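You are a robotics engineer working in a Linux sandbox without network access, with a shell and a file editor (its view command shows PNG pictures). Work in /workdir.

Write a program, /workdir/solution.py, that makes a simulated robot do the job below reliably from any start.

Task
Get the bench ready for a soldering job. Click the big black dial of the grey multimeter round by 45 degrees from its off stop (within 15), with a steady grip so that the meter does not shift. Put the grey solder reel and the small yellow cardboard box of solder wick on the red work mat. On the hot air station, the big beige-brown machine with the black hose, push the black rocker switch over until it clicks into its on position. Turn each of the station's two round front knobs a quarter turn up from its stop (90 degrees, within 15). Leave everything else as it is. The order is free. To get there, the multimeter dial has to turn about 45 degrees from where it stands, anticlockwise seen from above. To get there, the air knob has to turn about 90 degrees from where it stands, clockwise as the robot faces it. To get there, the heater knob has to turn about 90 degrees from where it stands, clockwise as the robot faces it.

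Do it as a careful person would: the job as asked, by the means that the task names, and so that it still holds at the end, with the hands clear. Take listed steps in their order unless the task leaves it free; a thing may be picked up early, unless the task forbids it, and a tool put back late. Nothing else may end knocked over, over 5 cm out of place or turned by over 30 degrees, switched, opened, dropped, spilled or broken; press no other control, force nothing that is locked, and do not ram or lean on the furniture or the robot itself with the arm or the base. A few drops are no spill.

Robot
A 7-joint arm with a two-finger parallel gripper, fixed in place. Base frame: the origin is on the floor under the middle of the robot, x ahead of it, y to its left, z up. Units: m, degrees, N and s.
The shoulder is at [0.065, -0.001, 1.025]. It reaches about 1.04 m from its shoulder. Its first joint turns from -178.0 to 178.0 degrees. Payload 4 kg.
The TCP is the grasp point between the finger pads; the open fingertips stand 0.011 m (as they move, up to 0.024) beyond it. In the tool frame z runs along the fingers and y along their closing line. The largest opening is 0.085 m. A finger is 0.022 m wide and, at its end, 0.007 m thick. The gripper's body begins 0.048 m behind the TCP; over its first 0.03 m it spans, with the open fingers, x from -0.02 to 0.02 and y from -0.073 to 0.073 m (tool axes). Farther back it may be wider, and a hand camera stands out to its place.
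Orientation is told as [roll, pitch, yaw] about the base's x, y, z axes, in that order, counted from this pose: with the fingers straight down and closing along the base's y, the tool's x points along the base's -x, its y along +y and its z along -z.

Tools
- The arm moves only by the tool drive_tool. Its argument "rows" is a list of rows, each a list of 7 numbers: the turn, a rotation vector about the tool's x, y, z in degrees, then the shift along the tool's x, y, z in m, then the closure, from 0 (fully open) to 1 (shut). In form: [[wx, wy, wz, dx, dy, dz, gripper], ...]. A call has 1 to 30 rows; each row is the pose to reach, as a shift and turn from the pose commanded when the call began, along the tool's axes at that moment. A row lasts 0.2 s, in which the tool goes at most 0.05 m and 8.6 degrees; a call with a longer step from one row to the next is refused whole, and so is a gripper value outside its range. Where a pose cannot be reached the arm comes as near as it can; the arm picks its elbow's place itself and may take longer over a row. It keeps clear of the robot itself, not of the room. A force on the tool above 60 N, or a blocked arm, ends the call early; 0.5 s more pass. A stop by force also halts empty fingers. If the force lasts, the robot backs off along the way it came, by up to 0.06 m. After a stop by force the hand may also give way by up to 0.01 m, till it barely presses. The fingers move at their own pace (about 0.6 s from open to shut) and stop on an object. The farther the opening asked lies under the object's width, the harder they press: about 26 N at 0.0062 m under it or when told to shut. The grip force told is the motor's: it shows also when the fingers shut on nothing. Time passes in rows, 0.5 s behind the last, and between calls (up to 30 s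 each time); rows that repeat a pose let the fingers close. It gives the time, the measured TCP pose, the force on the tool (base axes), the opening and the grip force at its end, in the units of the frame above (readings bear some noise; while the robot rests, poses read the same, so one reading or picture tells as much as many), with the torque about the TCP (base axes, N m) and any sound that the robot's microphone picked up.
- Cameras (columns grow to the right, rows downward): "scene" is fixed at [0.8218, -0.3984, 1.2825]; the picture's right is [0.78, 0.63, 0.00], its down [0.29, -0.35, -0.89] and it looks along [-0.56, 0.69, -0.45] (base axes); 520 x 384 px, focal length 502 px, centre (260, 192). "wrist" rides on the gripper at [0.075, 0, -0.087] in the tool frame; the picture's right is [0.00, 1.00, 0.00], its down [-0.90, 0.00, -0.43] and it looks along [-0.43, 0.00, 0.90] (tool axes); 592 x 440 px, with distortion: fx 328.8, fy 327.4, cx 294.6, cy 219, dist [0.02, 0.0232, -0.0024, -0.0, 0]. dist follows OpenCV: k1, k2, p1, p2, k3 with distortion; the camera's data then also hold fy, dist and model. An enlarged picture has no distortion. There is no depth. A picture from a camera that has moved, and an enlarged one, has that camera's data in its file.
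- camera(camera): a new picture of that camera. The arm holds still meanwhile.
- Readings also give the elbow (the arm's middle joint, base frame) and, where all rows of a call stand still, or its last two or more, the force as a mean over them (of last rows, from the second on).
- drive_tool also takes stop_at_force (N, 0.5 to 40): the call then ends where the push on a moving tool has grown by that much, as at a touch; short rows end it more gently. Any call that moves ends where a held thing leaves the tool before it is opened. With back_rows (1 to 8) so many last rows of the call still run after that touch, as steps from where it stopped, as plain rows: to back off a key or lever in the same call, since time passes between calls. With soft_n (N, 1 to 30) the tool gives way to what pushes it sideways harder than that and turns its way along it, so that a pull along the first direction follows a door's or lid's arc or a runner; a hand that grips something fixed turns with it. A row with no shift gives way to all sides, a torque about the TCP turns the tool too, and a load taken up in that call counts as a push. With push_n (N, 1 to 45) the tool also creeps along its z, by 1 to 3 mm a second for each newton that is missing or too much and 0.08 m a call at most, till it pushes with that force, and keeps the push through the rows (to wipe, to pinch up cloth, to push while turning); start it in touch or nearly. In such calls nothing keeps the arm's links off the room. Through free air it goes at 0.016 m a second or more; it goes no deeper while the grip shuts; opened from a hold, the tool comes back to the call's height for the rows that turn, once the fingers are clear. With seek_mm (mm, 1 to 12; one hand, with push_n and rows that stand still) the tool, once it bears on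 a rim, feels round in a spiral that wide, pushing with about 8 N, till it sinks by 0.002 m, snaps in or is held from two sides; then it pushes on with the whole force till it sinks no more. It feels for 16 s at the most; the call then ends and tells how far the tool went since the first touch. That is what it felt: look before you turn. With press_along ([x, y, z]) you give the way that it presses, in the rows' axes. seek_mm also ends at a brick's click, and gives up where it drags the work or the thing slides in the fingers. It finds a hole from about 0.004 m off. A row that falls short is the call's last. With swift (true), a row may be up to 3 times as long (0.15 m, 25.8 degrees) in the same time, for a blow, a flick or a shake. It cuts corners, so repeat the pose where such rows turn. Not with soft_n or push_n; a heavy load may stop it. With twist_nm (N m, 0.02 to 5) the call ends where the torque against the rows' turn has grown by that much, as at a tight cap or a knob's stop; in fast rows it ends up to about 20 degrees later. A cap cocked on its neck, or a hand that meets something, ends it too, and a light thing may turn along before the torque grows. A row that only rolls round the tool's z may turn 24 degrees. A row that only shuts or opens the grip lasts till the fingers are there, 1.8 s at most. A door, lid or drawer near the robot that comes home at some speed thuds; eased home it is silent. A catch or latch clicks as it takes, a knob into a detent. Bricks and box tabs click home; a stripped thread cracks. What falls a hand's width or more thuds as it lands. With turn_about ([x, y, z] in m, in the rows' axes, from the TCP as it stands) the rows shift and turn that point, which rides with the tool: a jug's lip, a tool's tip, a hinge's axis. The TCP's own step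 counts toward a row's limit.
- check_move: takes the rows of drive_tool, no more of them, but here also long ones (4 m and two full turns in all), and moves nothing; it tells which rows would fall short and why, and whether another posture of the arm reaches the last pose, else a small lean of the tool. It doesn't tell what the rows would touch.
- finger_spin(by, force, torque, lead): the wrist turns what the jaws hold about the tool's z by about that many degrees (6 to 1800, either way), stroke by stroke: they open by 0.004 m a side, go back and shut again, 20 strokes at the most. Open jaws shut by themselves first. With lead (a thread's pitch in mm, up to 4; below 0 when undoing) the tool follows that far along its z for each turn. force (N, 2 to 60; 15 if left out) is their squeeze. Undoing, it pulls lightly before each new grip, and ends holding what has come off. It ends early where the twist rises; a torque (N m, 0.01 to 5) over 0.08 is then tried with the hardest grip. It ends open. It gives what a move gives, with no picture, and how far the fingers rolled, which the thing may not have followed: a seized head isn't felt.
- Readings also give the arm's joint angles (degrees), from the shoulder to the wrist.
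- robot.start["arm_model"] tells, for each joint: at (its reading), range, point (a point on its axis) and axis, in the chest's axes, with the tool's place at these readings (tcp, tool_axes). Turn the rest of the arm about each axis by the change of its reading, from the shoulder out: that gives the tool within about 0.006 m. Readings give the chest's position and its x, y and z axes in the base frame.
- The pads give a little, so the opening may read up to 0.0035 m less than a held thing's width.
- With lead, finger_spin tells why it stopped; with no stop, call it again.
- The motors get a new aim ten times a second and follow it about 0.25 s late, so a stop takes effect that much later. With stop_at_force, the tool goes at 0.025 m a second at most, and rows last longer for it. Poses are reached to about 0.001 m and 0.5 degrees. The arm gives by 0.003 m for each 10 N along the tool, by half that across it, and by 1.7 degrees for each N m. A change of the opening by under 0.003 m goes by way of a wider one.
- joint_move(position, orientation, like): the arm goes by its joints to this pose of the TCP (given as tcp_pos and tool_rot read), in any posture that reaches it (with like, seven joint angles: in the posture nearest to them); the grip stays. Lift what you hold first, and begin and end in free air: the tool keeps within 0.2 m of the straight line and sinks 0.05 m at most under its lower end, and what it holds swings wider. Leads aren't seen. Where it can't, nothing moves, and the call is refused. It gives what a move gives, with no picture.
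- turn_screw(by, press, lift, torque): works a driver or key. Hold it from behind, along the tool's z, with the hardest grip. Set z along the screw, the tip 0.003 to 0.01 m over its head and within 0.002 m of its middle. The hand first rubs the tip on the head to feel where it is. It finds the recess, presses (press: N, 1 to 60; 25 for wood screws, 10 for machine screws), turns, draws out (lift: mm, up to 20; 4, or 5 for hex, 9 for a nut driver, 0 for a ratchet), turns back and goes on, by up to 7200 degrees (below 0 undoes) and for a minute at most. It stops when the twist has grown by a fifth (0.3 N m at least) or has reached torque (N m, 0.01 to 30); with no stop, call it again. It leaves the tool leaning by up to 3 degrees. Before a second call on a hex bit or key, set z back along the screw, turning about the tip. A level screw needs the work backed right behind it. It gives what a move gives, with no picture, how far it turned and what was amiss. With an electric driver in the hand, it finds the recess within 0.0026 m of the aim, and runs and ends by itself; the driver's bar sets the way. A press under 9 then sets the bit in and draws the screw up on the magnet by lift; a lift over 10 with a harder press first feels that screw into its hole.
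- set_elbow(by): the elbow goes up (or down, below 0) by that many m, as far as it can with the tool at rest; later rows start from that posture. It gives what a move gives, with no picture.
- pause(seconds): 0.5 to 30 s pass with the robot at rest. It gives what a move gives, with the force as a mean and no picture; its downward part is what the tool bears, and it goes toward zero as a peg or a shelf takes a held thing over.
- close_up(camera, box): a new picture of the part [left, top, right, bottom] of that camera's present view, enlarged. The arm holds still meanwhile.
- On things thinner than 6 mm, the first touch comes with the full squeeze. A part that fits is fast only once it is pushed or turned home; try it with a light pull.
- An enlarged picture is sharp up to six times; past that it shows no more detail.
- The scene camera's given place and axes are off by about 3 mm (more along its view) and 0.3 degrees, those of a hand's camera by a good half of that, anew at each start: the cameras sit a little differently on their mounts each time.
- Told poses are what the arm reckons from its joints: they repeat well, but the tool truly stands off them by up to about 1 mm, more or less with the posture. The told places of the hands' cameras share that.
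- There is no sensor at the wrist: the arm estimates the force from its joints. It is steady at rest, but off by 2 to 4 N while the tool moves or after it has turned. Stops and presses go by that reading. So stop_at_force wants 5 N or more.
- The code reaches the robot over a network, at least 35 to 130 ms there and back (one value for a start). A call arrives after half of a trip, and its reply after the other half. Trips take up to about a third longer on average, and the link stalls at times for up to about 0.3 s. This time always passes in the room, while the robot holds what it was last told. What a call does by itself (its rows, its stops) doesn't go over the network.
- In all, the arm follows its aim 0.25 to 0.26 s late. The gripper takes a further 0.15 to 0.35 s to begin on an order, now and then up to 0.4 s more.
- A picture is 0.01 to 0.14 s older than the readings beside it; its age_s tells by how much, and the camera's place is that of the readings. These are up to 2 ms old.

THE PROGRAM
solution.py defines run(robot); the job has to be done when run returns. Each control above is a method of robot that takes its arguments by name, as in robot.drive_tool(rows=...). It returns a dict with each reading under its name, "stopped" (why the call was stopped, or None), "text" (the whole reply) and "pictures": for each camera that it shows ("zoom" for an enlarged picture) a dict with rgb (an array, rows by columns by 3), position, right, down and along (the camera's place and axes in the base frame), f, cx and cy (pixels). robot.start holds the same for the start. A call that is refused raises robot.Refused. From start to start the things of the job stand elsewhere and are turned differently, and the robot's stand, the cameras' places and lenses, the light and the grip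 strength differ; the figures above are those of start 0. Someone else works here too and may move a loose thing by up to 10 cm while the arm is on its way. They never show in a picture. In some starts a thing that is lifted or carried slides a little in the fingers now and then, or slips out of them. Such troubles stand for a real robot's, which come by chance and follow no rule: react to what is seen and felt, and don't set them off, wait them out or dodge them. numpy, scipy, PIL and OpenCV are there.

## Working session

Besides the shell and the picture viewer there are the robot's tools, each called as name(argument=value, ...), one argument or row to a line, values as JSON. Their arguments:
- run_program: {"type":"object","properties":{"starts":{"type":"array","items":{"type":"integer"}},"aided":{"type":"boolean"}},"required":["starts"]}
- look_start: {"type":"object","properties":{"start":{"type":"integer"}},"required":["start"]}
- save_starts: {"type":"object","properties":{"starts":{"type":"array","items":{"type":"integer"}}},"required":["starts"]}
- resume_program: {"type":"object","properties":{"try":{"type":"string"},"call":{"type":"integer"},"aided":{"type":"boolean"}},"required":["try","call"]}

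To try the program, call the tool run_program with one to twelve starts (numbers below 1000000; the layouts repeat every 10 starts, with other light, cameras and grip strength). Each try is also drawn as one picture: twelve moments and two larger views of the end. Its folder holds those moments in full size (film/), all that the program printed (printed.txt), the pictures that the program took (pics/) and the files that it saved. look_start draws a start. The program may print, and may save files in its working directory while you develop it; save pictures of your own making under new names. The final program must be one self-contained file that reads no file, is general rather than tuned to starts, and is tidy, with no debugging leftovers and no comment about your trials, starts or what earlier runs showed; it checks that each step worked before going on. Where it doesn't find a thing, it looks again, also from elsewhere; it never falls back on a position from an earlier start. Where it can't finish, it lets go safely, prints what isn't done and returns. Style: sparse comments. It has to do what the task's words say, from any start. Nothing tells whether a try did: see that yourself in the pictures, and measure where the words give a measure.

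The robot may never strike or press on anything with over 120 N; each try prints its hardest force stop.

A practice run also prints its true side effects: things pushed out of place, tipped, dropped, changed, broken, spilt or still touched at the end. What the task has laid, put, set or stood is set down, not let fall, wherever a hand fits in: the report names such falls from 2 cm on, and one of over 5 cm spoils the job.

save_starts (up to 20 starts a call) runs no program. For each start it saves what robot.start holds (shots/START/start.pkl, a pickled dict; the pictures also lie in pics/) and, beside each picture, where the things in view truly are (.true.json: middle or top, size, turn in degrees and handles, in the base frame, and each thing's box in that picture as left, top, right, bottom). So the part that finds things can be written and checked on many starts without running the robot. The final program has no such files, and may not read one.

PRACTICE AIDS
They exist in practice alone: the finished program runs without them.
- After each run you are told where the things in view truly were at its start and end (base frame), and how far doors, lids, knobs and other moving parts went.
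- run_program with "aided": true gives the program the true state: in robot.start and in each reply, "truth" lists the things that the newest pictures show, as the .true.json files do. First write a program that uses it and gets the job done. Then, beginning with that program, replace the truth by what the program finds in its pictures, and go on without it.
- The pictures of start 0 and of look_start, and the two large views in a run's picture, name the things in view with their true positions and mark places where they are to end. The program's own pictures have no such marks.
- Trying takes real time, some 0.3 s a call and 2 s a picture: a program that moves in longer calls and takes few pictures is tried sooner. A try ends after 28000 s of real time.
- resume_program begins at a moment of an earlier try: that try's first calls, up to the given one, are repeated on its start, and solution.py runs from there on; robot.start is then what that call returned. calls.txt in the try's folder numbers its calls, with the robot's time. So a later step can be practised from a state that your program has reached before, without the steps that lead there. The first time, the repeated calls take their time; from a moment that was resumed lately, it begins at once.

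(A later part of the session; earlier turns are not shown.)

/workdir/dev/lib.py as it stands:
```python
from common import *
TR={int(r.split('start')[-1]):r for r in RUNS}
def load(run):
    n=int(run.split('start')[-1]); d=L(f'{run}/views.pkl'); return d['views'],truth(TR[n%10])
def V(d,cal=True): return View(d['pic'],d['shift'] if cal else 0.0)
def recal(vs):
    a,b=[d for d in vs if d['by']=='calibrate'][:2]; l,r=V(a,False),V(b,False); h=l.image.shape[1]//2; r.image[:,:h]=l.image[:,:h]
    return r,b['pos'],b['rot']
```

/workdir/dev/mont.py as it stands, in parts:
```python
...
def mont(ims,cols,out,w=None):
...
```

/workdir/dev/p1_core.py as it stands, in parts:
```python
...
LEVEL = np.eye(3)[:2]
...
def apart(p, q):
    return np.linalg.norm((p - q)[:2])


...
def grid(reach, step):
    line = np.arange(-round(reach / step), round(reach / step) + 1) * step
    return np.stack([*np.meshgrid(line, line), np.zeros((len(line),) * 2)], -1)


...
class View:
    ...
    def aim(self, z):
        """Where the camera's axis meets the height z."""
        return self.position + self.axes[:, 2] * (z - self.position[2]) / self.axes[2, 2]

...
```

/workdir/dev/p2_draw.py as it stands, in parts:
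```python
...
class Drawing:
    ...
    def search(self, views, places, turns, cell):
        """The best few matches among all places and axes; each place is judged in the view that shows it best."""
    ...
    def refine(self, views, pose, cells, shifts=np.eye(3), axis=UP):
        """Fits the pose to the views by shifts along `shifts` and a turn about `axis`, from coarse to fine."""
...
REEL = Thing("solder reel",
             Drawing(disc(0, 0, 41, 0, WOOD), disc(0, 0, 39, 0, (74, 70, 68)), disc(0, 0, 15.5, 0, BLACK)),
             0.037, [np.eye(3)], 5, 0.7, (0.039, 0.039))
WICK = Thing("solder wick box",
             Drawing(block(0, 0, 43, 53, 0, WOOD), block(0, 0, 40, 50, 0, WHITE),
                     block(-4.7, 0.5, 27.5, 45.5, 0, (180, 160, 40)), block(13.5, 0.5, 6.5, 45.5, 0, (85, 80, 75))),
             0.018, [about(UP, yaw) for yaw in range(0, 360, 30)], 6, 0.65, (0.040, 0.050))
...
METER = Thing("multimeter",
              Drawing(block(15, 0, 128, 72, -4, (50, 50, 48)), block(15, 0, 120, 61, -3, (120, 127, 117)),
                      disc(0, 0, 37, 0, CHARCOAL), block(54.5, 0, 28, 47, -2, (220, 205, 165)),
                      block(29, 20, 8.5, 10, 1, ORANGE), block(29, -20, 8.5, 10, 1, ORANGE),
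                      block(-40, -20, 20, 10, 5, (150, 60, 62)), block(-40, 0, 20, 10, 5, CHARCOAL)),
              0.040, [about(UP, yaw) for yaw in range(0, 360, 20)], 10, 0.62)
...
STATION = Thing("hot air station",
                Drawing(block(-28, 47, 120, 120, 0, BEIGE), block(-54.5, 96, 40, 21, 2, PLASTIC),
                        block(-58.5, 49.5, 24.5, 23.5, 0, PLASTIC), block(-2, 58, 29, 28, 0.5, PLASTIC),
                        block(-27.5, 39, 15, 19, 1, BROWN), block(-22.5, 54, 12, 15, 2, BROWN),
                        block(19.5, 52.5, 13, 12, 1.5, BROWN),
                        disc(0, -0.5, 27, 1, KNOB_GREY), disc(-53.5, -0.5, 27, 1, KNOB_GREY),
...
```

run_program(
  starts=[100,105,107,108,109],
)

```text
start 100: the program ran to its end; ended at 308 s after 168 calls; force stops 0; side effects: none; picture: runs/011_start100/film.png
truly, at the start (base frame, m): multimeter dial middle [0.577, 0.047, 0.801], turned to 0.0 degrees (shut 0.0, open 225.0); solder reel middle [0.19, 0.438, 0.778], turned -17.0 degrees; red work mat top [0.396, 0.242, 0.762], turned -45.0 degrees; yellow solder wick box middle [0.303, 0.424, 0.769], turned 94.0 degrees; hot air station power switch middle [0.443, 0.586, 0.843], turned to -11.0 degrees (shut -11.0, open 11.0); air knob middle [0.402, 0.617, 0.784], turned to 0.0 degrees (shut 0.0, open 240.0); heater knob middle [0.443, 0.582, 0.784], turned to 0.0 degrees (shut 0.0, open 240.0); steel shim middle [0.275, 0.512, 0.761], turned -44.0 degrees
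truly, at the end (base frame, m): multimeter dial middle [0.577, 0.047, 0.801], turned to 44.9 degrees (shut 0.0, open 225.0); solder reel middle [0.363, 0.293, 0.78], turned -46.0 degrees; red work mat top [0.396, 0.242, 0.762], turned -45.0 degrees; yellow solder wick box middle [0.4, 0.22, 0.771], turned 67.0 degrees; hot air station power switch middle [0.443, 0.586, 0.844], turned to 11.0 degrees (shut -11.0, open 11.0); air knob middle [0.402, 0.617, 0.784], turned to 91.4 degrees (shut 0.0, open 240.0); heater knob middle [0.443, 0.582, 0.784], turned to 92.7 degrees (shut 0.0, open 240.0); dark blue phone middle [0.632, 0.22, 0.903], turned -75.0 degrees; blue-grey rag middle [0.5, 0.213, 0.775], its own corners [[0.433, 0.263, 0.774], [0.517, 0.137, 0.778], [0.576, 0.162, 0.769], [0.469, 0.294, 0.77]], 86% lying open; red rubber work mat middle [0.427, 0.265, 0.761], turned -45.0 degrees; looped white cable middle [0.522, 0.231, 0.771]; white phone battery middle [0.518, 0.327, 0.782], turned -119.0 degrees; flux tin middle [0.541, 0.236, 0.768], turned -45.0 degrees; glue tube cap middle [0.501, 0.097, 0.772], turned -126.0 degrees; screen glue tube middle [0.54, 0.151, 0.771], turned -126.0 degrees; red hook probe middle [0.471, 0.374, 0.768], turned -55.0 degrees
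truly, parts that move: multimeter dial turns from 0 (shut) to 225 (open) degrees: 0 at the start, 0 to 44.9 on the way, 44.9 at the end; hot air station power switch turns from -11 (shut) to 11 (open) degrees: -11 at the start, -11 to 11 on the way, 11 at the end; air knob turns from 0 (shut) to 240 (open) degrees: 0 at the start, 0 to 91.4 on the way, 91.4 at the end; heater knob turns from 0 (shut) to 240 (open) degrees: 0 at the start, 0 to 92.8 on the way, 92.7 at the end; multimeter hold button slides from 0 (shut) to 2 (open) mm: -0 at the start, -0 to -0 on the way, -0 at the end; multimeter light button slides from 0 (shut) to 2 (open) mm: -0 at the start, -0 to -0 on the way, -0 at the end; left mouse button turns from 0 (shut) to 1 (open) degrees: -0 at the start, -0 to -0 on the way, -0 at the end; right mouse button turns from 0 (shut) to 1 (open) degrees: -0 at the start, -0 to -0 on the way, -0 at the end
all done

start 105: the program ran to its end; ended at 366 s after 182 calls; force stops 0; side effects: none; picture: runs/011_start105/film.png
truly, at the start (base frame, m): multimeter dial middle [0.612, 0.011, 0.801], turned to 0.0 degrees (shut 0.0, open 225.0); solder reel middle [0.24, 0.427, 0.778], turned 130.0 degrees; red work mat top [0.432, 0.206, 0.762], turned -45.0 degrees; yellow solder wick box middle [0.165, 0.4, 0.769], turned -153.0 degrees; hot air station power switch middle [0.479, 0.551, 0.843], turned to -11.0 degrees (shut -11.0, open 11.0); air knob middle [0.438, 0.582, 0.784], turned to 0.0 degrees (shut 0.0, open 240.0); heater knob middle [0.478, 0.547, 0.784], turned to 0.0 degrees (shut 0.0, open 240.0); red hook probe middle [0.506, 0.339, 0.768], turned -55.0 degrees; red rubber work mat middle [0.462, 0.229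, 0.761], turned -45.0 degrees; red tape liner middle [0.481, 0.388, 0.762], turned -114.0 degrees; black spares box middle [0.372, 0.465, 0.768], turned -85.0 degrees; thin blue wire middle [0.456, 0.452, 0.773]; cut-off black USB plug middle [0.506, 0.397, 0.768], turned 134.0 degrees; white phone battery middle [0.553, 0.291, 0.782], turned -119.0 degrees; graphite strip middle [0.514, 0.374, 0.761], turned -26.0 degrees; black USB plug middle [0.323, 0.484, 0.765], turned 100.0 degrees
truly, at the end (base frame, m): multimeter dial middle [0.612, 0.011, 0.801], turned to 45.0 degrees (shut 0.0, open 225.0); solder reel middle [0.433, 0.186, 0.78], turned 88.0 degrees; red work mat top [0.432, 0.206, 0.762], turned -45.0 degrees; yellow solder wick box middle [0.396, 0.257, 0.771], turned -175.0 degrees; hot air station power switch middle [0.479, 0.55, 0.844], turned to 11.0 degrees (shut -11.0, open 11.0); air knob middle [0.438, 0.582, 0.784], turned to 89.7 degrees (shut 0.0, open 240.0); heater knob middle [0.478, 0.547, 0.784], turned to 90.4 degrees (shut 0.0, open 240.0); dark blue phone middle [0.668, 0.185, 0.903], turned -75.0 degrees; blue-grey rag middle [0.535, 0.177, 0.775], its own corners [[0.469, 0.227, 0.774], [0.552, 0.102, 0.778], [0.611, 0.127, 0.769], [0.504, 0.259, 0.77]], 86% lying open; red rubber work mat middle [0.462, 0.229, 0.761], turned -45.0 degrees; looped white cable middle [0.557, 0.196, 0.771]; white phone battery middle [0.553, 0.291, 0.782], turned -119.0 degrees; flux tin middle [0.576, 0.2, 0.768], turned -45.0 degrees; glue tube cap middle [0.537, 0.062, 0.772], turned -126.0 degrees; screen glue tube middle [0.575, 0.116, 0.771], turned -126.0 degrees; red hook probe middle [0.506, 0.339, 0.768], turned -55.0 degrees
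truly, parts that move: multimeter dial turns from 0 (shut) to 225 (open) degrees: 0 at the start, 0 to 45 on the way, 45 at the end; hot air station power switch turns from -11 (shut) to 11 (open) degrees: -11 at the start, -11 to 11 on the way, 11 at the end; air knob turns from 0 (shut) to 240 (open) degrees: 0 at the start, 0 to 89.9 on the way, 89.7 at the end; heater knob turns from 0 (shut) to 240 (open) degrees: 0 at the start, 0 to 90.5 on the way, 90.4 at the end; multimeter hold button slides from 0 (shut) to 2 (open) mm: -0 at the start, -0 to -0 on the way, -0 at the end; multimeter light button slides from 0 (shut) to 2 (open) mm: -0 at the start, -0 to -0 on the way, -0 at the end; left mouse button turns from 0 (shut) to 1 (open) degrees: -0 at the start, -0 to -0 on the way, -0 at the end; mouse wheel turns from 0 (shut) to 360 (open) degrees: 0 at the start, 0 to 0 on the way, 0 at the end
put_on_mat: the fingers do not get down round the solder wick box
set_knob: it found no way there; nothing moved
all done

start 107: the program ran to its end; ended at 479 s after 218 calls; force stops 0; side effects: none; picture: runs/011_start107/film.png
truly, at the start (base frame, m): multimeter dial middle [0.612, 0.011, 0.801], turned to 0.0 degrees (shut 0.0, open 225.0); solder reel middle [0.257, 0.306, 0.778], turned -153.0 degrees; red work mat top [0.432, 0.206, 0.762], turned -45.0 degrees; yellow solder wick box middle [0.189, 0.381, 0.769], turned 21.0 degrees; hot air station power switch middle [0.479, 0.551, 0.843], turned to -11.0 degrees (shut -11.0, open 11.0); air knob middle [0.438, 0.582, 0.784], turned to 0.0 degrees (shut 0.0, open 240.0); heater knob middle [0.478, 0.547, 0.784], turned to 0.0 degrees (shut 0.0, open 240.0); steel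 shim middle [0.311, 0.477, 0.761], turned -44.0 degrees; black USB plug middle [0.323, 0.484, 0.765], turned 100.0 degrees; old grey cable middle [0.291, 0.514, 0.763]; cut-off black phone plug middle [0.295, 0.525, 0.763], turned -28.0 degrees; black spares box middle [0.372, 0.465, 0.768], turned -85.0 degrees; heat tape roll middle [0.344, 0.501, 0.766], turned -45.0 degrees; hot air gun middle [0.34, 0.672, 0.885], turned -131.0 degrees; short black cable middle [0.324, 0.551, 0.762]; hot air hose middle [0.252, 0.571, 0.751]
truly, at the end (base frame, m): multimeter dial middle [0.61, 0.012, 0.801], turned to 45.2 degrees (shut 0.0, open 225.0); solder reel middle [0.435, 0.184, 0.78], turned 180.0 degrees; red work mat top [0.432, 0.206, 0.762], turned -45.0 degrees; yellow solder wick box middle [0.398, 0.255, 0.771], turned -13.0 degrees; hot air station power switch middle [0.479, 0.55, 0.844], turned to 11.0 degrees (shut -11.0, open 11.0); air knob middle [0.438, 0.582, 0.784], turned to 91.9 degrees (shut 0.0, open 240.0); heater knob middle [0.478, 0.547, 0.784], turned to 91.2 degrees (shut 0.0, open 240.0); dark blue phone middle [0.668, 0.185, 0.903], turned -75.0 degrees; phone stand middle [0.671, 0.186, 0.835], turned -75.0 degrees; spare charging port middle [0.693, 0.349, 0.785], turned -61.0 degrees; red bubble-wrapped board middle [0.687, 0.316, 0.775], turned -50.0 degrees; green-edged parts packet middle [0.684, 0.344, 0.781], turned -61.0 degrees; loudspeaker module middle [0.687, 0.224, 0.772], turned -59.0 degrees; SIM tray middle [0.65, 0.221, 0.771], turned -65.0 degrees; antenna cover middle [0.638, 0.268, 0.765], turned -51.0 degrees; camera module middle [0.718, 0.237, 0.762], turned -20.0 degrees
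truly, parts that move: multimeter dial turns from 0 (shut) to 225 (open) degrees: 0 at the start, 0 to 45.2 on the way, 45.2 at the end; hot air station power switch turns from -11 (shut) to 11 (open) degrees: -11 at the start, -11 to 11 on the way, 11 at the end; air knob turns from 0 (shut) to 240 (open) degrees: 0 at the start, 0 to 91.9 on the way, 91.9 at the end; heater knob turns from 0 (shut) to 240 (open) degrees: 0 at the start, 0 to 91.4 on the way, 91.2 at the end; multimeter hold button slides from 0 (shut) to 2 (open) mm: -0 at the start, -0 to -0 on the way, -0 at the end; multimeter light button slides from 0 (shut) to 2 (open) mm: -0 at the start, -0 to -0 on the way, -0 at the end; left mouse button turns from 0 (shut) to 1 (open) degrees: -0 at the start, -0 to -0 on the way, -0 at the end; mouse wheel turns from 0 (shut) to 360 (open) degrees: 0 at the start, 0 to 0 on the way, 0 at the end
put_on_mat: a move fell short (out of reach)
drawing back: a move fell short (out of reach)
put_on_mat: a move fell short (out of reach)
drawing back: a move fell short (out of reach)
put_on_mat: a move fell short (out of reach)
drawing back: a move fell short (out of reach)
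put_on_mat: a move fell short (out of reach)
drawing back: a move fell short (out of reach)
put_on_mat: a move fell short (out of reach)
drawing back: a move fell short (out of reach)
put_on_mat: a move fell short (out of reach)
drawing back: a move fell short (out of reach)
drawing back: a move fell short (out of reach)
NOT DONE: solder wick box on the mat

start 108: the program ran to its end; ended at 308 s after 186 calls; force stops 0; side effects: none; picture: runs/011_start108/film.png
truly, at the start (base frame, m): multimeter dial middle [0.541, 0.011, 0.801], turned to 0.0 degrees (shut 0.0, open 225.0); solder reel middle [0.153, 0.32, 0.778], turned 138.0 degrees; red work mat top [0.361, 0.206, 0.762], turned -45.0 degrees; yellow solder wick box middle [0.197, 0.366, 0.769], turned -44.0 degrees; hot air station power switch middle [0.408, 0.551, 0.843], turned to -11.0 degrees (shut -11.0, open 11.0); air knob middle [0.367, 0.582, 0.784], turned to 0.0 degrees (shut 0.0, open 240.0); heater knob middle [0.407, 0.547, 0.784], turned to 0.0 degrees (shut 0.0, open 240.0); dark blue phone middle [0.597, 0.185, 0.903], turned -75.0 degrees; multimeter hold button middle [0.551, 0.045, 0.799], slid to -0.0 (shut 0.0, open 0.002); glue tube cap middle [0.466, 0.062, 0.772], turned -126.0 degrees; blue-grey rag middle [0.464, 0.177, 0.775], its own corners [[0.398, 0.227, 0.774], [0.481, 0.102, 0.778], [0.54, 0.126, 0.769], [0.433, 0.259, 0.77]], 86% lying open; screen glue tube middle [0.504, 0.116, 0.771], turned -126.0 degrees; phone stand middle [0.601, 0.186, 0.835], turned -75.0 degrees; multimeter light button middle [0.576, 0.015, 0.799], slid to -0.0 (shut 0.0, open 0.002); black test probe middle [0.539, 0.074, 0.769], turned -136.0 degrees;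 looped white cable middle [0.487, 0.196, 0.771]
truly, at the end (base frame, m): multimeter dial middle [0.542, 0.011, 0.801], turned to 45.1 degrees (shut 0.0, open 225.0); solder reel middle [0.327, 0.257, 0.78], turned 112.0 degrees; red work mat top [0.361, 0.206, 0.762], turned -45.0 degrees; yellow solder wick box middle [0.364, 0.185, 0.771], turned -82.0 degrees; hot air station power switch middle [0.408, 0.55, 0.844], turned to 11.0 degrees (shut -11.0, open 11.0); air knob middle [0.367, 0.582, 0.784], turned to 90.5 degrees (shut 0.0, open 240.0); heater knob middle [0.407, 0.547, 0.784], turned to 90.8 degrees (shut 0.0, open 240.0); dark blue phone middle [0.597, 0.185, 0.903], turned -75.0 degrees; blue-grey rag middle [0.464, 0.177, 0.775], its own corners [[0.398, 0.227, 0.775], [0.481, 0.102, 0.778], [0.54, 0.126, 0.769], [0.433, 0.259, 0.77]], 86% lying open; red rubber work mat middle [0.392, 0.229, 0.761], turned -45.0 degrees; looped white cable middle [0.487, 0.196, 0.771]; white phone battery middle [0.482, 0.291, 0.782], turned -119.0 degrees; flux tin middle [0.505, 0.2, 0.768], turned -45.0 degrees; glue tube cap middle [0.466, 0.062, 0.772], turned -126.0 degrees; screen glue tube middle [0.504, 0.116, 0.771], turned -126.0 degrees; red hook probe middle [0.436, 0.339, 0.768], turned -55.0 degrees
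truly, parts that move: multimeter dial turns from 0 (shut) to 225 (open) degrees: 0 at the start, 0 to 45.1 on the way, 45.1 at the end; hot air station power switch turns from -11 (shut) to 11 (open) degrees: -11 at the start, -11 to 11 on the way, 11 at the end; air knob turns from 0 (shut) to 240 (open) degrees: 0 at the start, 0 to 90.5 on the way, 90.5 at the end; heater knob turns from 0 (shut) to 240 (open) degrees: 0 at the start, 0 to 90.9 on the way, 90.8 at the end; multimeter hold button slides from 0 (shut) to 2 (open) mm: -0 at the start, -0 to -0 on the way, -0 at the end; multimeter light button slides from 0 (shut) to 2 (open) mm: -0 at the start, -0 to -0 on the way, -0 at the end; left mouse button turns from 0 (shut) to 1 (open) degrees: -0 at the start, -0 to -0 on the way, -0 at the end; right mouse button turns from 0 (shut) to 1 (open) degrees: -0 at the start, -0 to -0 on the way, -0 at the end
put_on_mat: a move fell short (stopped in row 1: the held thing left the tool; the commanded pose is now the measured one)
all done

start 109: the program ran to its end; ended at 307 s after 184 calls; force stops 0; side effects: none; picture: runs/011_start109/film.png
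truly, at the start (base frame, m): multimeter dial middle [0.612, -0.059, 0.801], turned to 0.0 degrees (shut 0.0, open 225.0); solder reel middle [0.223, 0.342, 0.778], turned -127.0 degrees; red work mat top [0.432, 0.136, 0.762], turned -45.0 degrees; yellow solder wick box middle [0.233, 0.245, 0.769], turned 30.0 degrees; hot air station power switch middle [0.479, 0.48, 0.843], turned to -11.0 degrees (shut -11.0, open 11.0); air knob middle [0.438, 0.511, 0.784], turned to 0.0 degrees (shut 0.0, open 240.0); heater knob middle [0.478, 0.476, 0.784], turned to 0.0 degrees (shut 0.0, open 240.0); hot air gun middle [0.34, 0.601, 0.885], turned -131.0 degrees; old grey cable middle [0.291, 0.443, 0.763]; cut-off black phone plug middle [0.295, 0.455, 0.763], turned -28.0 degrees; steel shim middle [0.311, 0.406, 0.761], turned -44.0 degrees; black USB plug middle [0.324, 0.413, 0.765], turned 100.0 degrees; hot air hose middle [0.252, 0.5, 0.751]
truly, at the end (base frame, m): multimeter dial middle [0.614, -0.061, 0.801], turned to 44.7 degrees (shut 0.0, open 225.0); solder reel middle [0.397, 0.188, 0.78], turned -166.0 degrees; red work mat top [0.432, 0.136, 0.762], turned -45.0 degrees; yellow solder wick box middle [0.436, 0.116, 0.771], turned -8.0 degrees; hot air station power switch middle [0.479, 0.48, 0.844], turned to 11.0 degrees (shut -11.0, open 11.0); air knob middle [0.438, 0.511, 0.784], turned to 89.4 degrees (shut 0.0, open 240.0); heater knob middle [0.478, 0.476, 0.784], turned to 90.7 degrees (shut 0.0, open 240.0); dark blue phone middle [0.668, 0.114, 0.903], turned -75.0 degrees; blue-grey rag middle [0.535, 0.106, 0.775], its own corners [[0.469, 0.157, 0.775], [0.551, 0.031, 0.777], [0.61, 0.054, 0.771], [0.505, 0.188, 0.77]], 85%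 lying open; red rubber work mat middle [0.463, 0.159, 0.761], turned -45.0 degrees; looped white cable middle [0.557, 0.126, 0.771]; white phone battery middle [0.553, 0.221, 0.782], turned -119.0 degrees; flux tin middle [0.576, 0.129, 0.768], turned -45.0 degrees; glue tube cap middle [0.537, -0.009, 0.772], turned -126.0 degrees; screen glue tube middle [0.575, 0.045, 0.771], turned -126.0 degrees; red hook probe middle [0.506, 0.268, 0.768], turned -55.0 degrees
truly, parts that move: multimeter dial turns from 0 (shut) to 225 (open) degrees: 0 at the start, 0 to 44.7 on the way, 44.7 at the end; hot air station power switch turns from -11 (shut) to 11 (open) degrees: -11 at the start, -11 to 11 on the way, 11 at the end; air knob turns from 0 (shut) to 240 (open) degrees: 0 at the start, 0 to 89.4 on the way, 89.4 at the end; heater knob turns from 0 (shut) to 240 (open) degrees: 0 at the start, 0 to 90.7 on the way, 90.7 at the end; multimeter hold button slides from 0 (shut) to 2 (open) mm: -0 at the start, -0 to -0 on the way, -0 at the end; multimeter light button slides from 0 (shut) to 2 (open) mm: -0 at the start, -0 to -0 on the way, -0 at the end; battery connector turns from 0 (shut) to 70 (open) degrees: 40 at the start, 40 to 40 on the way, 40 at the end; left mouse button turns from 0 (shut) to 1 (open) degrees: -0 at the start, -0 to -0 on the way, -0 at the end
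all done
```

```bash
cd /workdir/runs; grep -n '' 011_start107/log.txt | tail -75 | head -42 | cut -c1-210; echo; tail -3 011_start107/log.txt | cut -c1-200; tail -8 011_start107/calls.txt | cut -c1-300
```

```text
201:    274.9 [0.3544, 0.4501, 0.939] [-0.1, -40.3, 49.4] J [50.3, 20.8, -13.8, 120.9, 95.5, 12.8, 77.0] F [0.6, 0.8, -0.7] w 0.0851  
202:    276.9 [0.3552, 0.4503, 1.0993] [-0.1, -40.2, 49.5] J [15.2, 11.8, -54.3, 102.5, 35.9, 35.7, 140.8] F [0.6, 0.0, -0.3] w 0.0851  
203:    277.6 [0.3552, 0.4503, 1.0993] [-0.2, -40.3, 49.4] J [15.3, 11.8, -54.2, 102.5, 35.9, 35.7, 140.7] F [0.3, -0.4, -0.3] w 0.0851  
204:    280.9 [0.399, 0.2557, 1.0994] [-0.1, -0.2, 7.0] J [27.2, 15.9, -13.6, 78.5, 3.9, 85.9, 146.5] F [1.4, -0.2, -1.8] w 0.0851  
205:view 33 overlook
206:overlook solder wick box None
207:    282.0 [0.3991, 0.2557, 1.0995] [-0.1, -0.2, 7.0] J [27.2, 15.9, -13.6, 78.4, 3.9, 86.0, 146.4] F [1.3, -0.2, -2.0] w 0.0851  
208:    285.6 [0.0892, 0.3389, 1.1001] [18.1, -0.1, -4.9] J [80.9, -9.1, -3.3, 107.5, -0.7, 63.5, 91.1] F [2.5, 0.9, -2.1] w 0.0851  
209:view 34 survey
210:    286.9 [0.1884, 0.3145, 1.099] [18.0, 0.0, -22.2] J [72.5, -9.3, 4.0, 107.8, 1.0, 63.4, 89.1] F [-1.3, 0.8, -4.0] w 0.0851  
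211:view 35 survey
212:    288.8 [0.2723, 0.2661, 1.1003] [17.9, 0.0, -38.7] J [64.6, -9.5, 11.0, 107.6, 2.7, 63.9, 87.0] F [0.2, -0.2, -2.8] w 0.0851  
213:view 36 survey
214:    290.0 [0.3418, 0.1886, 1.0998] [17.8, 0.4, -56.0] J [59.2, -10.5, 21.1, 108.1, 5.1, 64.0, 84.5] F [0.2, 1.9, -3.9] w 0.0851  
215:view 37 survey
216:    291.2 [0.3843, 0.0996, 1.1003] [18.4, -0.1, -72.9] J [51.2, -11.8, 26.9, 108.6, 8.5, 63.8, 80.7] F [1.1, 2.0, -4.4] w 0.0851  
217:view 38 survey
218:    292.4 [0.3994, 0.0001, 1.1002] [17.8, -0.1, -90.2] J [45.0, -12.9, 35.1, 108.3, 11.5, 65.0, 77.1] F [0.9, 2.2, -5.5] w 0.0851  
219:view 39 survey
220:    294.4 [0.3861, -0.0996, 1.0997] [18.1, 0.0, -107.1] J [36.8, -14.6, 41.0, 108.6, 14.7, 65.3, 73.5] F [-0.2, 2.7, -5.4] w 0.0851  
221:view 40 survey
222:guess solder wick box ['[0.8109 0.3305 0.7786] yaw 100.2 s 0.76', '[0.8106 0.3205 0.7786] yaw -80.5 s 0.76', '[0.3993 0.2535 0.7786] yaw -13.4 s 0.58'] bench 0.7605777482118024
223:    302.1 [0.5632, 0.2216, 1.0998] [-0.1, 0.1, -6.4] J [16.3, 35.7, -17.6, 48.1, 10.2, 97.6, 144.2] F [-0.3, -0.2, -0.2] w 0.0851  
224:view 41 overlook
225:overlook solder wick box [0.8057 0.3332 0.7786] yaw 109.0 s 0.70
226:surrounds False
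227:grip (np.float64(109.01758387810875), 0.05)
228:    315.1 [0.5619, 0.2247, 1.0997] [-0.1, 0.0, 109.1] J [29.7, 34.3, 13.3, 49.4, -7.5, 96.9, -90.5] F [2.0, 2.3, -6.8] w 0.0851  
229:    317.8 [0.6965, 0.2836, 0.9509] [-0.1, 0.0, 109.1] J [24.2, 70.1, 13.4, 2.4, -13.1, 107.4, -94.5] F [0.6, 0.9, -5.8] w 0.0851  
230:    318.8 [0.6954, 0.2836, 0.9599] [-0.5, 0.1, 109.1] J [24.4, 69.4, 18.0, 2.1, -17.6, 108.1, -94.6] F [0.6, 1.2, -5.4] w 0.0851  
231:    320.9 [0.5621, 0.2247, 1.0994] [-0.6, 0.0, 109.1] J [33.0, 34.1, 20.4, 50.4, -11.4, 96.4, -88.1] F [-0.7, 2.5, -5.7] w 0.0851  
232:    333.4 [0.4363, 0.1838, 1.1001] [0.1, 0.0, -3.9] J [13.3, 15.4, -17.2, 79.2, 4.5, 86.0, 145.8] F [0.5, 0.7, -2.7] w 0.0851  
233:view 42 overlook
234:overlook solder reel [0.4359 0.1838 0.7976] yaw -9.8 s 0.80
235:surrounds True
236:    335.7 [0.5621, 0.2243, 1.0995] [-0.2, 0.0, -5.8] J [16.5, 35.8, -18.2, 48.1, 10.7, 97.5, 144.2] F [0.0, 0.0, -3.1] w 0.0851  
237:view 43 overlook
238:overlook solder wick box [0.8061 0.3327 0.7786] yaw 108.0 s 0.70
239:grip (np.float64(108.04474245244008), 0.05)
240:    348.9 [0.5618, 0.2239, 1.0998] [0.0, -0.2, 108.2] J [29.5, 34.4, 13.2, 49.2, -7.7, 97.1, -91.3] F [0.5, 2.1, -5.9] w 0.0851  
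241:    351.6 [0.6971, 0.2829, 0.9505] [-0.2, 0.2, 108.1] J [24.2, 70.1, 13.6, 2.3, -13.1, 107.4, -95.4] F [0.2, 1.5, -4.3] w 0.0851  
242:    352.7 [0.6954, 0.283, 0.9609] [-0.5, 0.3, 108.2] J [24.3, 69.4, 14.4, 2.0, -13.9, 108.2, -95.5] F [1.4, 1.6, -5.2] w 0.0851  

    477.3 [0.6976, 0.2848, 0.9502] [-0.3, 0.0, 107.8] J [24.1, 70.6, 13.2, 1.3, -13.1, 107.8, -96.0] F [-1.0, 0.7, -6.1] w 0.0851  
    478.3 [0.6953, 0.284, 0.9599] [-0.5, 0.0, 107.8] J [24.3, 69.3, 14.9, 2.4, -14.6, 107.8, -95.8] F [-0.8, 0.8, -5.7] w 0.0851  
    479.4 [0.6937, 0.2835, 0.9722] [-1.0, 0.1, 107.9] J [24.4, 68.4, 16.8, 2.0, -16.4, 108.6, -95.8] F [-0.3, 0.1, -5.1] w 0.0851  
211 446.9 s drive_tool
212 449.0 s drive_tool
213 461.5 s joint_move
214 461.6 s close_up
215 474.5 s joint_move
216 477.3 s drive_tool
217 478.3 s drive_tool
218 479.4 s drive_tool
```

```bash
cd /workdir/runs; grep -n '' 011_start105/log.txt | grep -vE '^[0-9]+:view' | sed -n '9,110p' | cut -c1-200 | grep -nE 'guess|overlook|still|grip|stopped|surr|bench|mount'; grep -n -B3 -A8 'dial' 011_start105/log.txt | tail -32 | cut -c1-200
```

```text
3:18:guess solder reel ['[0.2368 0.4244 0.805 ] yaw 3.3 s 0.95', '[0.7394 0.0837 0.805 ] yaw 10.8 s 0.72', '[0.473  0.3876 0.805 ] yaw -1.1 s 0.59'] bench 0.7680000000000002
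4:19:guess solder wick box ['[0.1635 0.3982 0.786 ] yaw -152.8 s 0.95', '[0.801 0.32  0.786] yaw -81.4 s 0.72', '[0.9091 0.0678 0.786 ] yaw 100.9 s 0.54'] bench 0.7680000000000002
5:20:guess multimeter ['[0.6069 0.0134 0.808 ] yaw 40.1 s 0.88', '[0.4853 0.4625 0.808 ] yaw -36.4 s 0.55'] bench 0.7680000000000002
6:21:guess hot air station ['[0.477  0.5476 0.792 ] yaw -39.5 s 0.78'] bench 0.7680000000000002
10:27:mount [-1.  -0.6  1.7] 0.8382580280303955
13:30:    50.2 [0.3988, 0.2493, 0.7728] [0.0, 0.0, 6.3] J [34.4, 38.6, -2.5, 111.1, 3.2, 30.3, 147.2] F [-0.5, 2.4, -0.4] w 0.0853 stopped in row 16: the force on the tool changed by as much as was asked
15:32:bench 0.7606777482118023
18:36:overlook solder reel [0.2406 0.426  0.7977] yaw 0.7 s 0.93
20:39:overlook solder wick box [0.1656 0.4004 0.7787] yaw -152.8 s 0.95
22:42:overlook solder reel [0.2404 0.4269 0.7977] yaw 3.0 s 0.93
23:43:grip (np.float64(48.01596147025221), 0.039)
27:48:still solder reel [0.2393 0.4267 0.7977] yaw 4.6 s 0.94
30:52:still solder reel [0.2386 0.4261 0.7977] yaw 16.9 s 0.89
35:57:    81.6 [0.4323, 0.1852, 0.793] [0.0, -0.1, 7.8] J [22.2, 35.9, -5.9, 111.4, 6.5, 32.9, 155.4] F [1.5, -0.1, 1.2] w 0.0385 stopped in row 24: the force on the tool changed by as much as was asked;
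41:64:overlook solder reel [0.4333 0.1846 0.7977] yaw 3.3 s 0.87
42:65:surrounds True
44:68:overlook solder wick box [0.1658 0.4    0.7787] yaw -152.7 s 0.95
45:69:grip (np.float64(117.31271668971075), 0.04)
49:74:still solder wick box [0.1648 0.3999 0.7787] yaw -152.9 s 0.78
51:76:    114.8 [0.1648, 0.4002, 0.7952] [-0.2, -0.1, 117.1] J [76.6, 35.1, 2.0, 112.1, -2.0, 32.7, -136.1] F [0.8, 0.2, 0.4] w 0.0662 stopped in row 7: the force on the tool changed by as much as was as
56:82:overlook solder wick box [0.2225 0.3931 0.7787] yaw -144.8 s 0.96
57:83:grip (np.float64(125.16269746975664), 0.04)
61:88:still solder wick box [0.2217 0.3928 0.7787] yaw -145.2 s 0.78
64:92:still solder wick box [0.2218 0.3926 0.7787] yaw -145.3 s 0.77
69:97:    167.1 [0.396, 0.2567, 0.7887] [0.0, -0.1, 94.8] J [43.5, 36.7, 9.1, 110.6, -10.0, 33.3, -113.0] F [1.3, -0.4, 1.5] w 0.0396 stopped in row 16: the force on the tool changed by as much as was as
75:104:overlook solder wick box [0.3961 0.2567 0.7787] yaw -175.2 s 0.92
76:105:surrounds True
78:108:overlook multimeter [0.6123 0.0102 0.8007] yaw 39.5 s 0.86
100:135:overlook hot air station [0.4835 0.5529 0.7847] yaw -39.2 s 0.81
109-    205.9 [0.5868, 0.0414, 1.0995] [-0.2, 0.1, 39.5] J [17.6, 31.5, 27.1, 55.9, -13.7, 95.2, -135.8] F [-0.7, 1.4, 2.3] w 0.0853  
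110-    207.8 [0.5865, 0.0415, 0.9113] [0.2, -0.2, 39.5] J [18.0, 37.2, 23.7, 81.8, -15.9, 64.3, -132.3] F [-2.4, 0.8, 2.1] w 0.0853  
111-    208.6 [0.5872, 0.0412, 0.9098] [0.0, 0.3, 39.5] J [18.2, 37.6, 23.9, 81.3, -15.7, 64.7, -132.5] F [-2.1, 0.3, 2.1] w 0.0853  
112:view 22 read_dial
113-    209.8 [0.6377, -0.0214, 0.911] [0.2, -0.2, 39.5] J [9.4, 43.6, 23.5, 69.3, -17.3, 70.5, -126.4] F [-1.1, -0.2, 1.9] w 0.0853  
114:view 23 read_dial
115-turn (1, np.float32(0.8043122))
116:dial [0.6115 0.0114 0.8006] yaw 39.1 s 0.79 0
117-    217.0 [0.6113, 0.0115, 0.8566] [0.0, -0.2, 39.5] J [13.7, 43.7, 22.9, 80.4, -18.4, 59.3, -127.7] F [-2.2, 1.6, 2.6] w 0.0853  
118-    218.6 [0.6111, 0.0114, 0.8564] [0.0, 0.2, 39.4] J [13.9, 43.9, 23.1, 80.1, -18.2, 59.8, -128.0] F [-0.4, 1.5, 3.1] w 0.0205  
119-    220.9 [0.6121, 0.012, 0.8253] [0.0, 0.2, 39.4] J [13.6, 46.5, 22.4, 81.5, -19.3, 56.0, -127.2] F [-0.7, 1.0, -0.1] w 0.0205  
120-    222.1 [0.6124, 0.0117, 0.8257] [0.0, 0.2, 39.4] J [13.6, 46.5, 22.4, 81.4, -19.3, 56.0, -127.2] F [-0.5, 0.4, 0.0] w 0.0079  
121-    225.4 [0.6117, 0.0119, 0.8257] [-0.1, 0.3, 84.4] J [7.6, 45.3, 11.3, 81.5, -9.6, 54.1, -89.6] F [0.4, -2.2, -1.3] w 0.0079  ['heard: click']
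122-    226.6 [0.6117, 0.0119, 0.8257] [0.0, 0.3, 84.3] J [7.7, 45.3, 11.4, 81.5, -9.6, 54.2, -89.7] F [0.1, -1.5, -1.8] w 0.0194  ['heard: click']
123-    228.2 [0.6105, 0.012, 0.8662] [-0.3, 0.3, 84.3] J [7.2, 41.9, 10.5, 79.6, -7.8, 59.0, -91.1] F [-0.2, -1.1, -2.3] w 0.0194  
124-    229.8 [0.6109, 0.012, 0.8661] [-0.3, 0.3, 84.3] J [7.2, 41.9, 10.5, 79.5, -7.8, 59.0, -91.1] F [-0.1, -0.6, -2.3] w 0.0853  
125-    231.8 [0.5866, 0.0423, 0.9108] [0.0, -0.2, 39.5] J [17.8, 37.1, 23.0, 81.9, -15.3, 63.9, -132.8] F [0.2, -0.3, -1.4] w 0.0853  
126:view 24 read_dial
127-    233.1 [0.6372, -0.0192, 0.9098] [0.2, -0.2, 39.7] J [9.3, 43.5, 22.7, 69.5, -16.7, 70.1, -126.9] F [-0.1, 1.6, -0.2] w 0.0853  
128:view 25 read_dial
129-turn (46, np.float32(0.76676375))
130:dial [0.6105 0.0111 0.8017] yaw 42.1 s 0.75 46
131-    240.0 [0.6099, -0.0171, 1.1002] [0.1, 0.0, 39.6] J [8.7, 35.1, 25.0, 49.3, -14.3, 98.0, -130.2] F [0.2, 0.5, -1.5] w 0.0853  
132-    240.9 [0.61, -0.0171, 1.1] [0.2, 0.0, 39.6] J [8.6, 35.2, 25.0, 49.2, -14.4, 98.2, -130.2] F [0.4, 0.0, -0.4] w 0.0853  
133-    255.5 [0.3274, 0.3666, 1.0998] [-0.1, -24.8, 50.5] J [-11.8, 22.3, -91.0, 97.9, 37.0, 62.4, 143.9] F [-1.1, 2.8, 1.6] w 0.0853  
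134-view 26 overlook
135-overlook hot air station [0.4835 0.5529 0.7847] yaw -39.2 s 0.81
136-    258.3 [0.3551, 0.5012, 0.902] [0.1, -40.1, 30.6] J [59.9, 33.2, -18.1, 108.9, 82.8, 35.4, 67.9] F [-0.2, 2.9, 1.5] w 0.0853  
137-view 27 approach_station
138-    260.3 [0.4153, 0.4507, 0.9011] [-0.1, -40.0, 71.1] J [18.8, 33.9, -32.9, 113.6, 135.2, -1.4, 74.3] F [-2.1, 3.8, 1.6] w 0.0853  
```

```bash
cd /workdir/dev; cat > t.py <<'E'
from lib import *
vs,T=load('/workdir/runs/011_start107')
print([(i,d['thing']) for i,d in enumerate(vs) if d['by']=='overlook'])
ims=[vs[i]['pic']['rgb'][...,::-1] for i in (33,41,36,37)]
mont(ims,2,'/workdir/pics/m.png',750)
v=V(vs[33]); places=np.array([0.398,0.255,0.7786])+grid(0.12,0.004)
print([(np.round(p.place,3),round(p.score,2),round(WICK.drawing.refine([v],p,[2],LEVEL).score,2)) for p in WICK.drawing.search([v],places,WICK.turns,WICK.cell)])
E
python3 t.py; grep -E '^overlook' ../runs/011_start107/log.txt | head -12; sed -n 138,160p ../runs/011_start105/log.txt | cut -c1-200; grep -n -i -B3 -A3 refus ../runs/011_start105/calls.txt
```

```text
[(9, 'solder reel'), (10, 'solder wick box'), (11, 'solder reel'), (14, 'solder reel'), (15, 'solder wick box'), (18, 'solder wick box'), (19, 'multimeter'), (24, 'hot air station'), (33, 'solder wick box'), (41, 'solder wick box'), (42, 'solder reel'), (43, 'solder wick box'), (44, 'solder wick box'), (45, 'solder wick box'), (46, 'solder wick box'), (47, 'solder wick box')]
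[(array([0.399, 0.256, 0.779]), np.float64(0.62), np.float64(0.63)), (array([0.397, 0.411, 0.779]), np.float64(0.41), np.float64(0.38)), (array([0.354, 0.32 , 0.779]), np.float64(0.24), np.float64(0.23)), (array([0.321, 0.295, 0.779]), np.float64(0.24), np.float64(0.22)), (array([0.379, 0.339, 0.779]), np.float64(0.22), np.float64(0.23))]
overlook solder reel [0.2561 0.3069 0.7976] yaw 4.6 s 0.84
overlook solder wick box [0.188  0.3819 0.7786] yaw 20.7 s 0.95
overlook solder reel [0.2561 0.3069 0.7976] yaw 1.6 s 0.82
overlook solder reel [0.4357 0.1839 0.7976] yaw 5.3 s 0.82
overlook solder wick box [0.1878 0.3818 0.7786] yaw 20.6 s 0.95
overlook solder wick box [0.3989 0.2558 0.7786] yaw -13.2 s 0.74
overlook multimeter [0.6116 0.011  0.8006] yaw 39.9 s 0.69
overlook hot air station [0.4823 0.5547 0.7846] yaw -39.6 s 0.75
overlook solder wick box None
overlook solder wick box [0.8057 0.3332 0.7786] yaw 109.0 s 0.70
overlook solder reel [0.4359 0.1838 0.7976] yaw -9.8 s 0.80
overlook solder wick box [0.8061 0.3327 0.7786] yaw 108.0 s 0.70
    260.3 [0.4153, 0.4507, 0.9011] [-0.1, -40.0, 71.1] J [18.8, 33.9, -32.9, 113.6, 135.2, -1.4, 74.3] F [-2.1, 3.8, 1.6] w 0.0853  
view 28 approach_station
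panel [0.483  0.5529 0.7846] yaw -40.6 s 0.76
    262.4 [0.378, 0.4733, 0.9016] [0.0, -40.2, 49.4] J [43.9, 29.7, -21.3, 117.3, 110.1, 17.5, 65.6] F [-0.8, 2.5, 0.9] w 0.0853  
    263.2 [0.378, 0.4729, 0.9017] [-0.1, -40.1, 49.5] J [43.9, 29.6, -21.2, 117.4, 110.0, 17.4, 65.8] F [-0.6, 2.2, 0.9] w 0.0853  
view 29 read_knob
turn (121, np.float32(0.8146773))
knob air knob 0
    264.9 [0.3868, 0.5486, 0.847] [-18.3, -35.6, 60.3] J [61.5, 43.6, -13.8, 99.6, 85.4, 32.6, 91.3] F [-1.4, 2.4, 1.8] w 0.0853  
    266.6 [0.3866, 0.5482, 0.8467] [-18.3, -35.6, 60.4] J [61.6, 43.5, -13.8, 99.8, 85.7, 32.6, 91.0] F [-1.2, 2.2, 2.4] w 0.0281  
    267.7 [0.4079, 0.5615, 0.8183] [-18.4, -35.4, 59.8] J [61.0, 48.3, -12.5, 95.8, 87.5, 31.6, 90.2] F [-1.0, 2.0, 2.8] w 0.0281  
    269.5 [0.4199, 0.5669, 0.8007] [-18.4, -35.5, 59.8] J [60.7, 50.9, -11.6, 93.9, 89.4, 30.5, 89.1] F [-1.1, 0.3, -0.6] w 0.0281  
    270.7 [0.4198, 0.5667, 0.8007] [-18.4, -35.5, 59.8] J [60.7, 50.9, -11.6, 93.9, 89.4, 30.5, 89.0] F [-0.5, -0.3, -0.8] w 0.0187  
    273.1 [0.4266, 0.5613, 0.801] [18.2, -35.3, 38.3] J [33.1, 53.0, -30.9, 99.0, 120.9, 11.4, 61.5] F [1.2, 0.0, -3.2] w 0.0184  
    274.4 [0.4256, 0.562, 0.8011] [18.2, -35.3, 38.3] J [33.2, 53.0, -30.9, 99.0, 120.8, 11.4, 61.5] F [-0.5, 1.2, -3.3] w 0.0284  
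    276.7 [0.4195, 0.568, 0.8007] [-18.3, -35.4, 60.0] J [65.0, 50.2, -4.5, 94.0, 85.6, 25.6, 90.0] F [0.9, 0.8, -0.9] w 0.0284  
    277.6 [0.4195, 0.5678, 0.8005] [-18.9, -35.3, 60.8] J [65.2, 50.3, -4.3, 94.1, 86.1, 25.7, 90.1] F [0.8, 0.1, -1.2] w 0.0284  
    279.0 [0.4201, 0.5671, 0.8005] [-18.9, -35.2, 60.8] J [65.1, 50.3, -4.4, 94.0, 85.8, 25.8, 90.4] F [1.5, -0.8, -0.9] w 0.0187  
    281.4 [0.4265, 0.5615, 0.8005] [18.0, -36.0, 38.6] J [33.1, 53.1, -30.9, 99.6, 126.4, 12.0, 56.5] F [1.1, -2.2, -2.6] w 0.0187  
    283.4 [0.4263, 0.5617, 0.8007] [18.1, -36.0, 38.6] J [33.0, 53.1, -31.0, 99.5, 126.4, 12.0, 56.6] F [-1.0, 1.1, -2.5] w 0.0277  
    285.8 [0.419, 0.5682, 0.8004] [-18.9, -35.5, 61.2] J [69.7, 50.0, 3.1, 94.6, 83.3, 20.8, 90.0] F [-0.7, 0.1, 1.7] w 0.0277  
    286.7 [0.4201, 0.5672, 0.8013] [-18.2, -35.6, 59.9] J [69.5, 49.8, 2.8, 94.5, 82.5, 21.0, 90.0] F [-0.5, 1.0, -0.1] w 0.0277  
    287.9 [0.42, 0.5672, 0.8013] [-18.2, -35.6, 59.9] J [69.5, 49.8, 2.8, 94.5, 82.4, 21.1, 90.0] F [-1.0, 1.1, 0.5] w 0.0187  
```

View /workdir/pics/m.png

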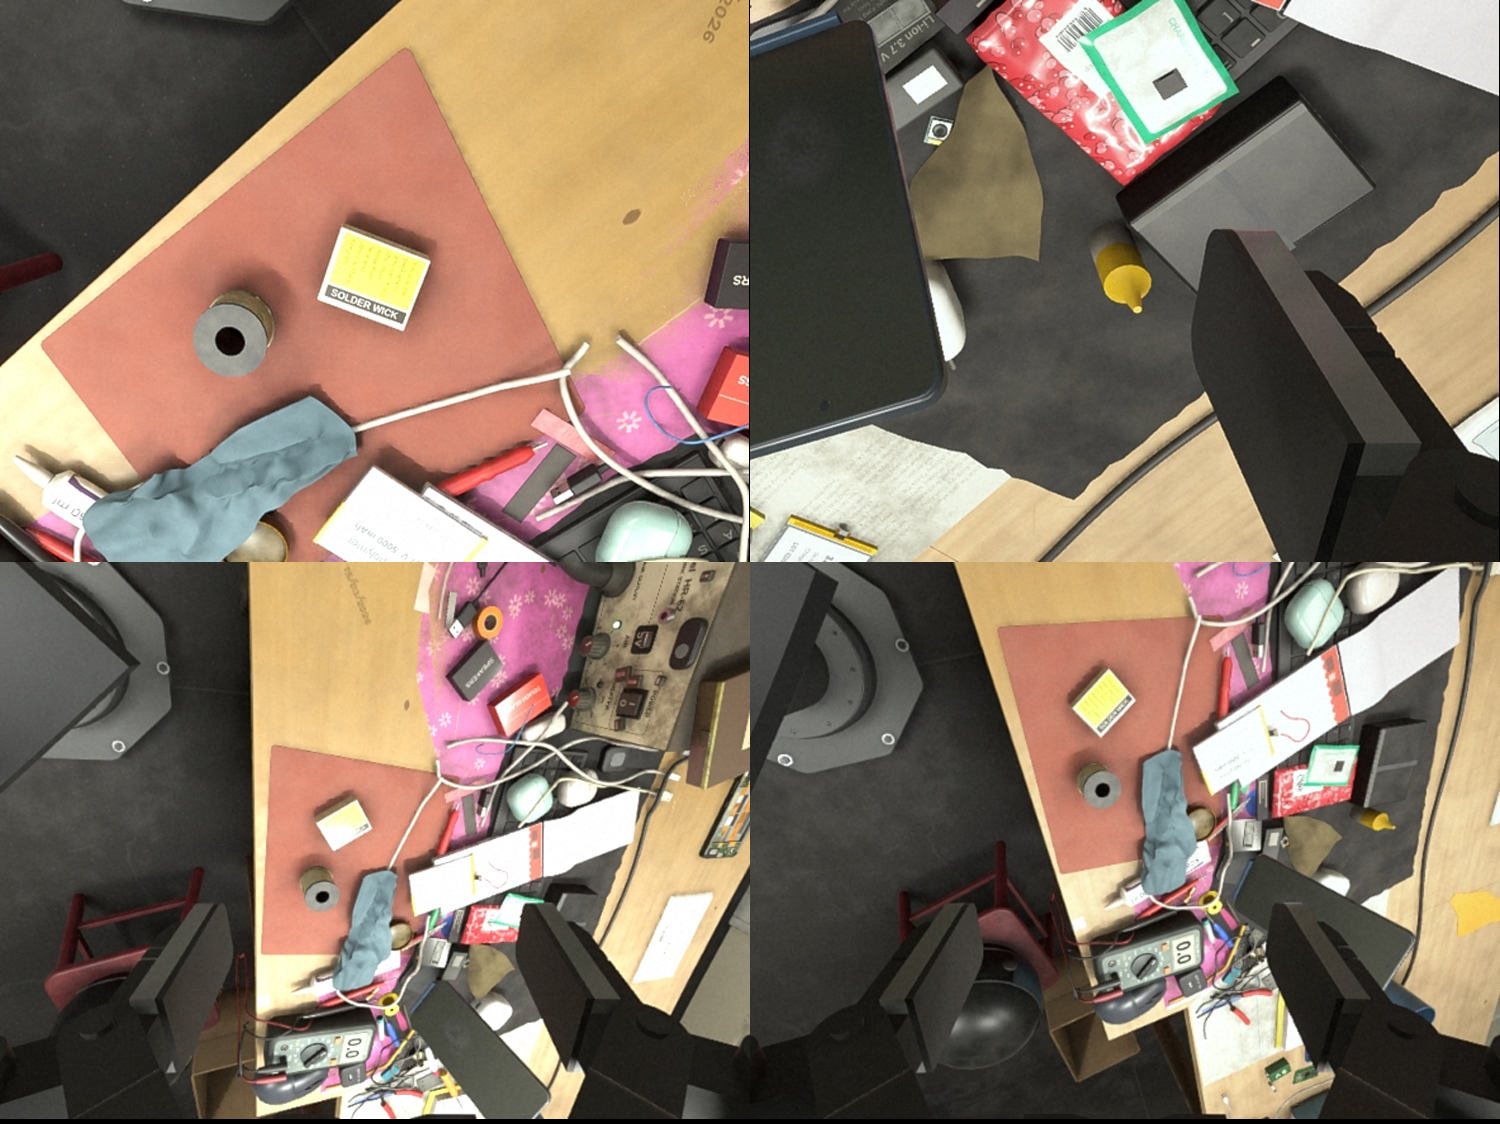

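```bash
cd /workdir/dev; nproc; cat > cands.py <<'E'
from lib import *
import re,os
from multiprocessing import Pool
cv2.setNumThreads(1)
def work(run):
    out=f'{run}/cands.pkl'
    if os.path.exists(out): return
    vs,T=load(run); log=open(run+'/log.txt').read(); C=[]
    for th in (REEL,WICK,METER,STATION):
        good=[np.array(m[0].split(),float) for m in re.findall(r'overlook '+th.name+r' \[(.*)\] yaw \S+ s (\S+)',log) if float(m[1])>0.71]
        for i,d in enumerate(vs):
            if d['by'] not in('overlook','survey') or (d['by']=='survey' and i%2): continue
            v=V(d); z=0.7605+th.height
            if th in (METER,STATION) and d['by']=='survey': continue
            places=v.aim(z)+(grid(0.2,0.004) if d['by']=='overlook' else grid(0.45,0.005))
            for p in th.drawing.search([v],places,th.turns,th.cell):
                p=th.drawing.refine([v],p,[th.cell/3],LEVEL)
                C.append(dict(run=run,i=i,by=d['by'],of=d['thing'],thing=th.name,pose=tuple(p),dist=min([apart(p.place,g) for g in good],default=9)))
    pickle.dump(C,open(out,'wb'))
if __name__=='__main__':
    runs=[r[:-10] for r in sorted(glob.glob('/workdir/runs/0*/views.pkl')) if not r.startswith('/workdir/runs/009')]
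    with Pool(os.cpu_count()) as p: p.map(work,runs,1)
E
time OMP_NUM_THREADS=1 OPENBLAS_NUM_THREADS=1 python3 cands.py
```

```text
2
real	6m23.764s
user	12m21.672s
sys	0m1.339s
```

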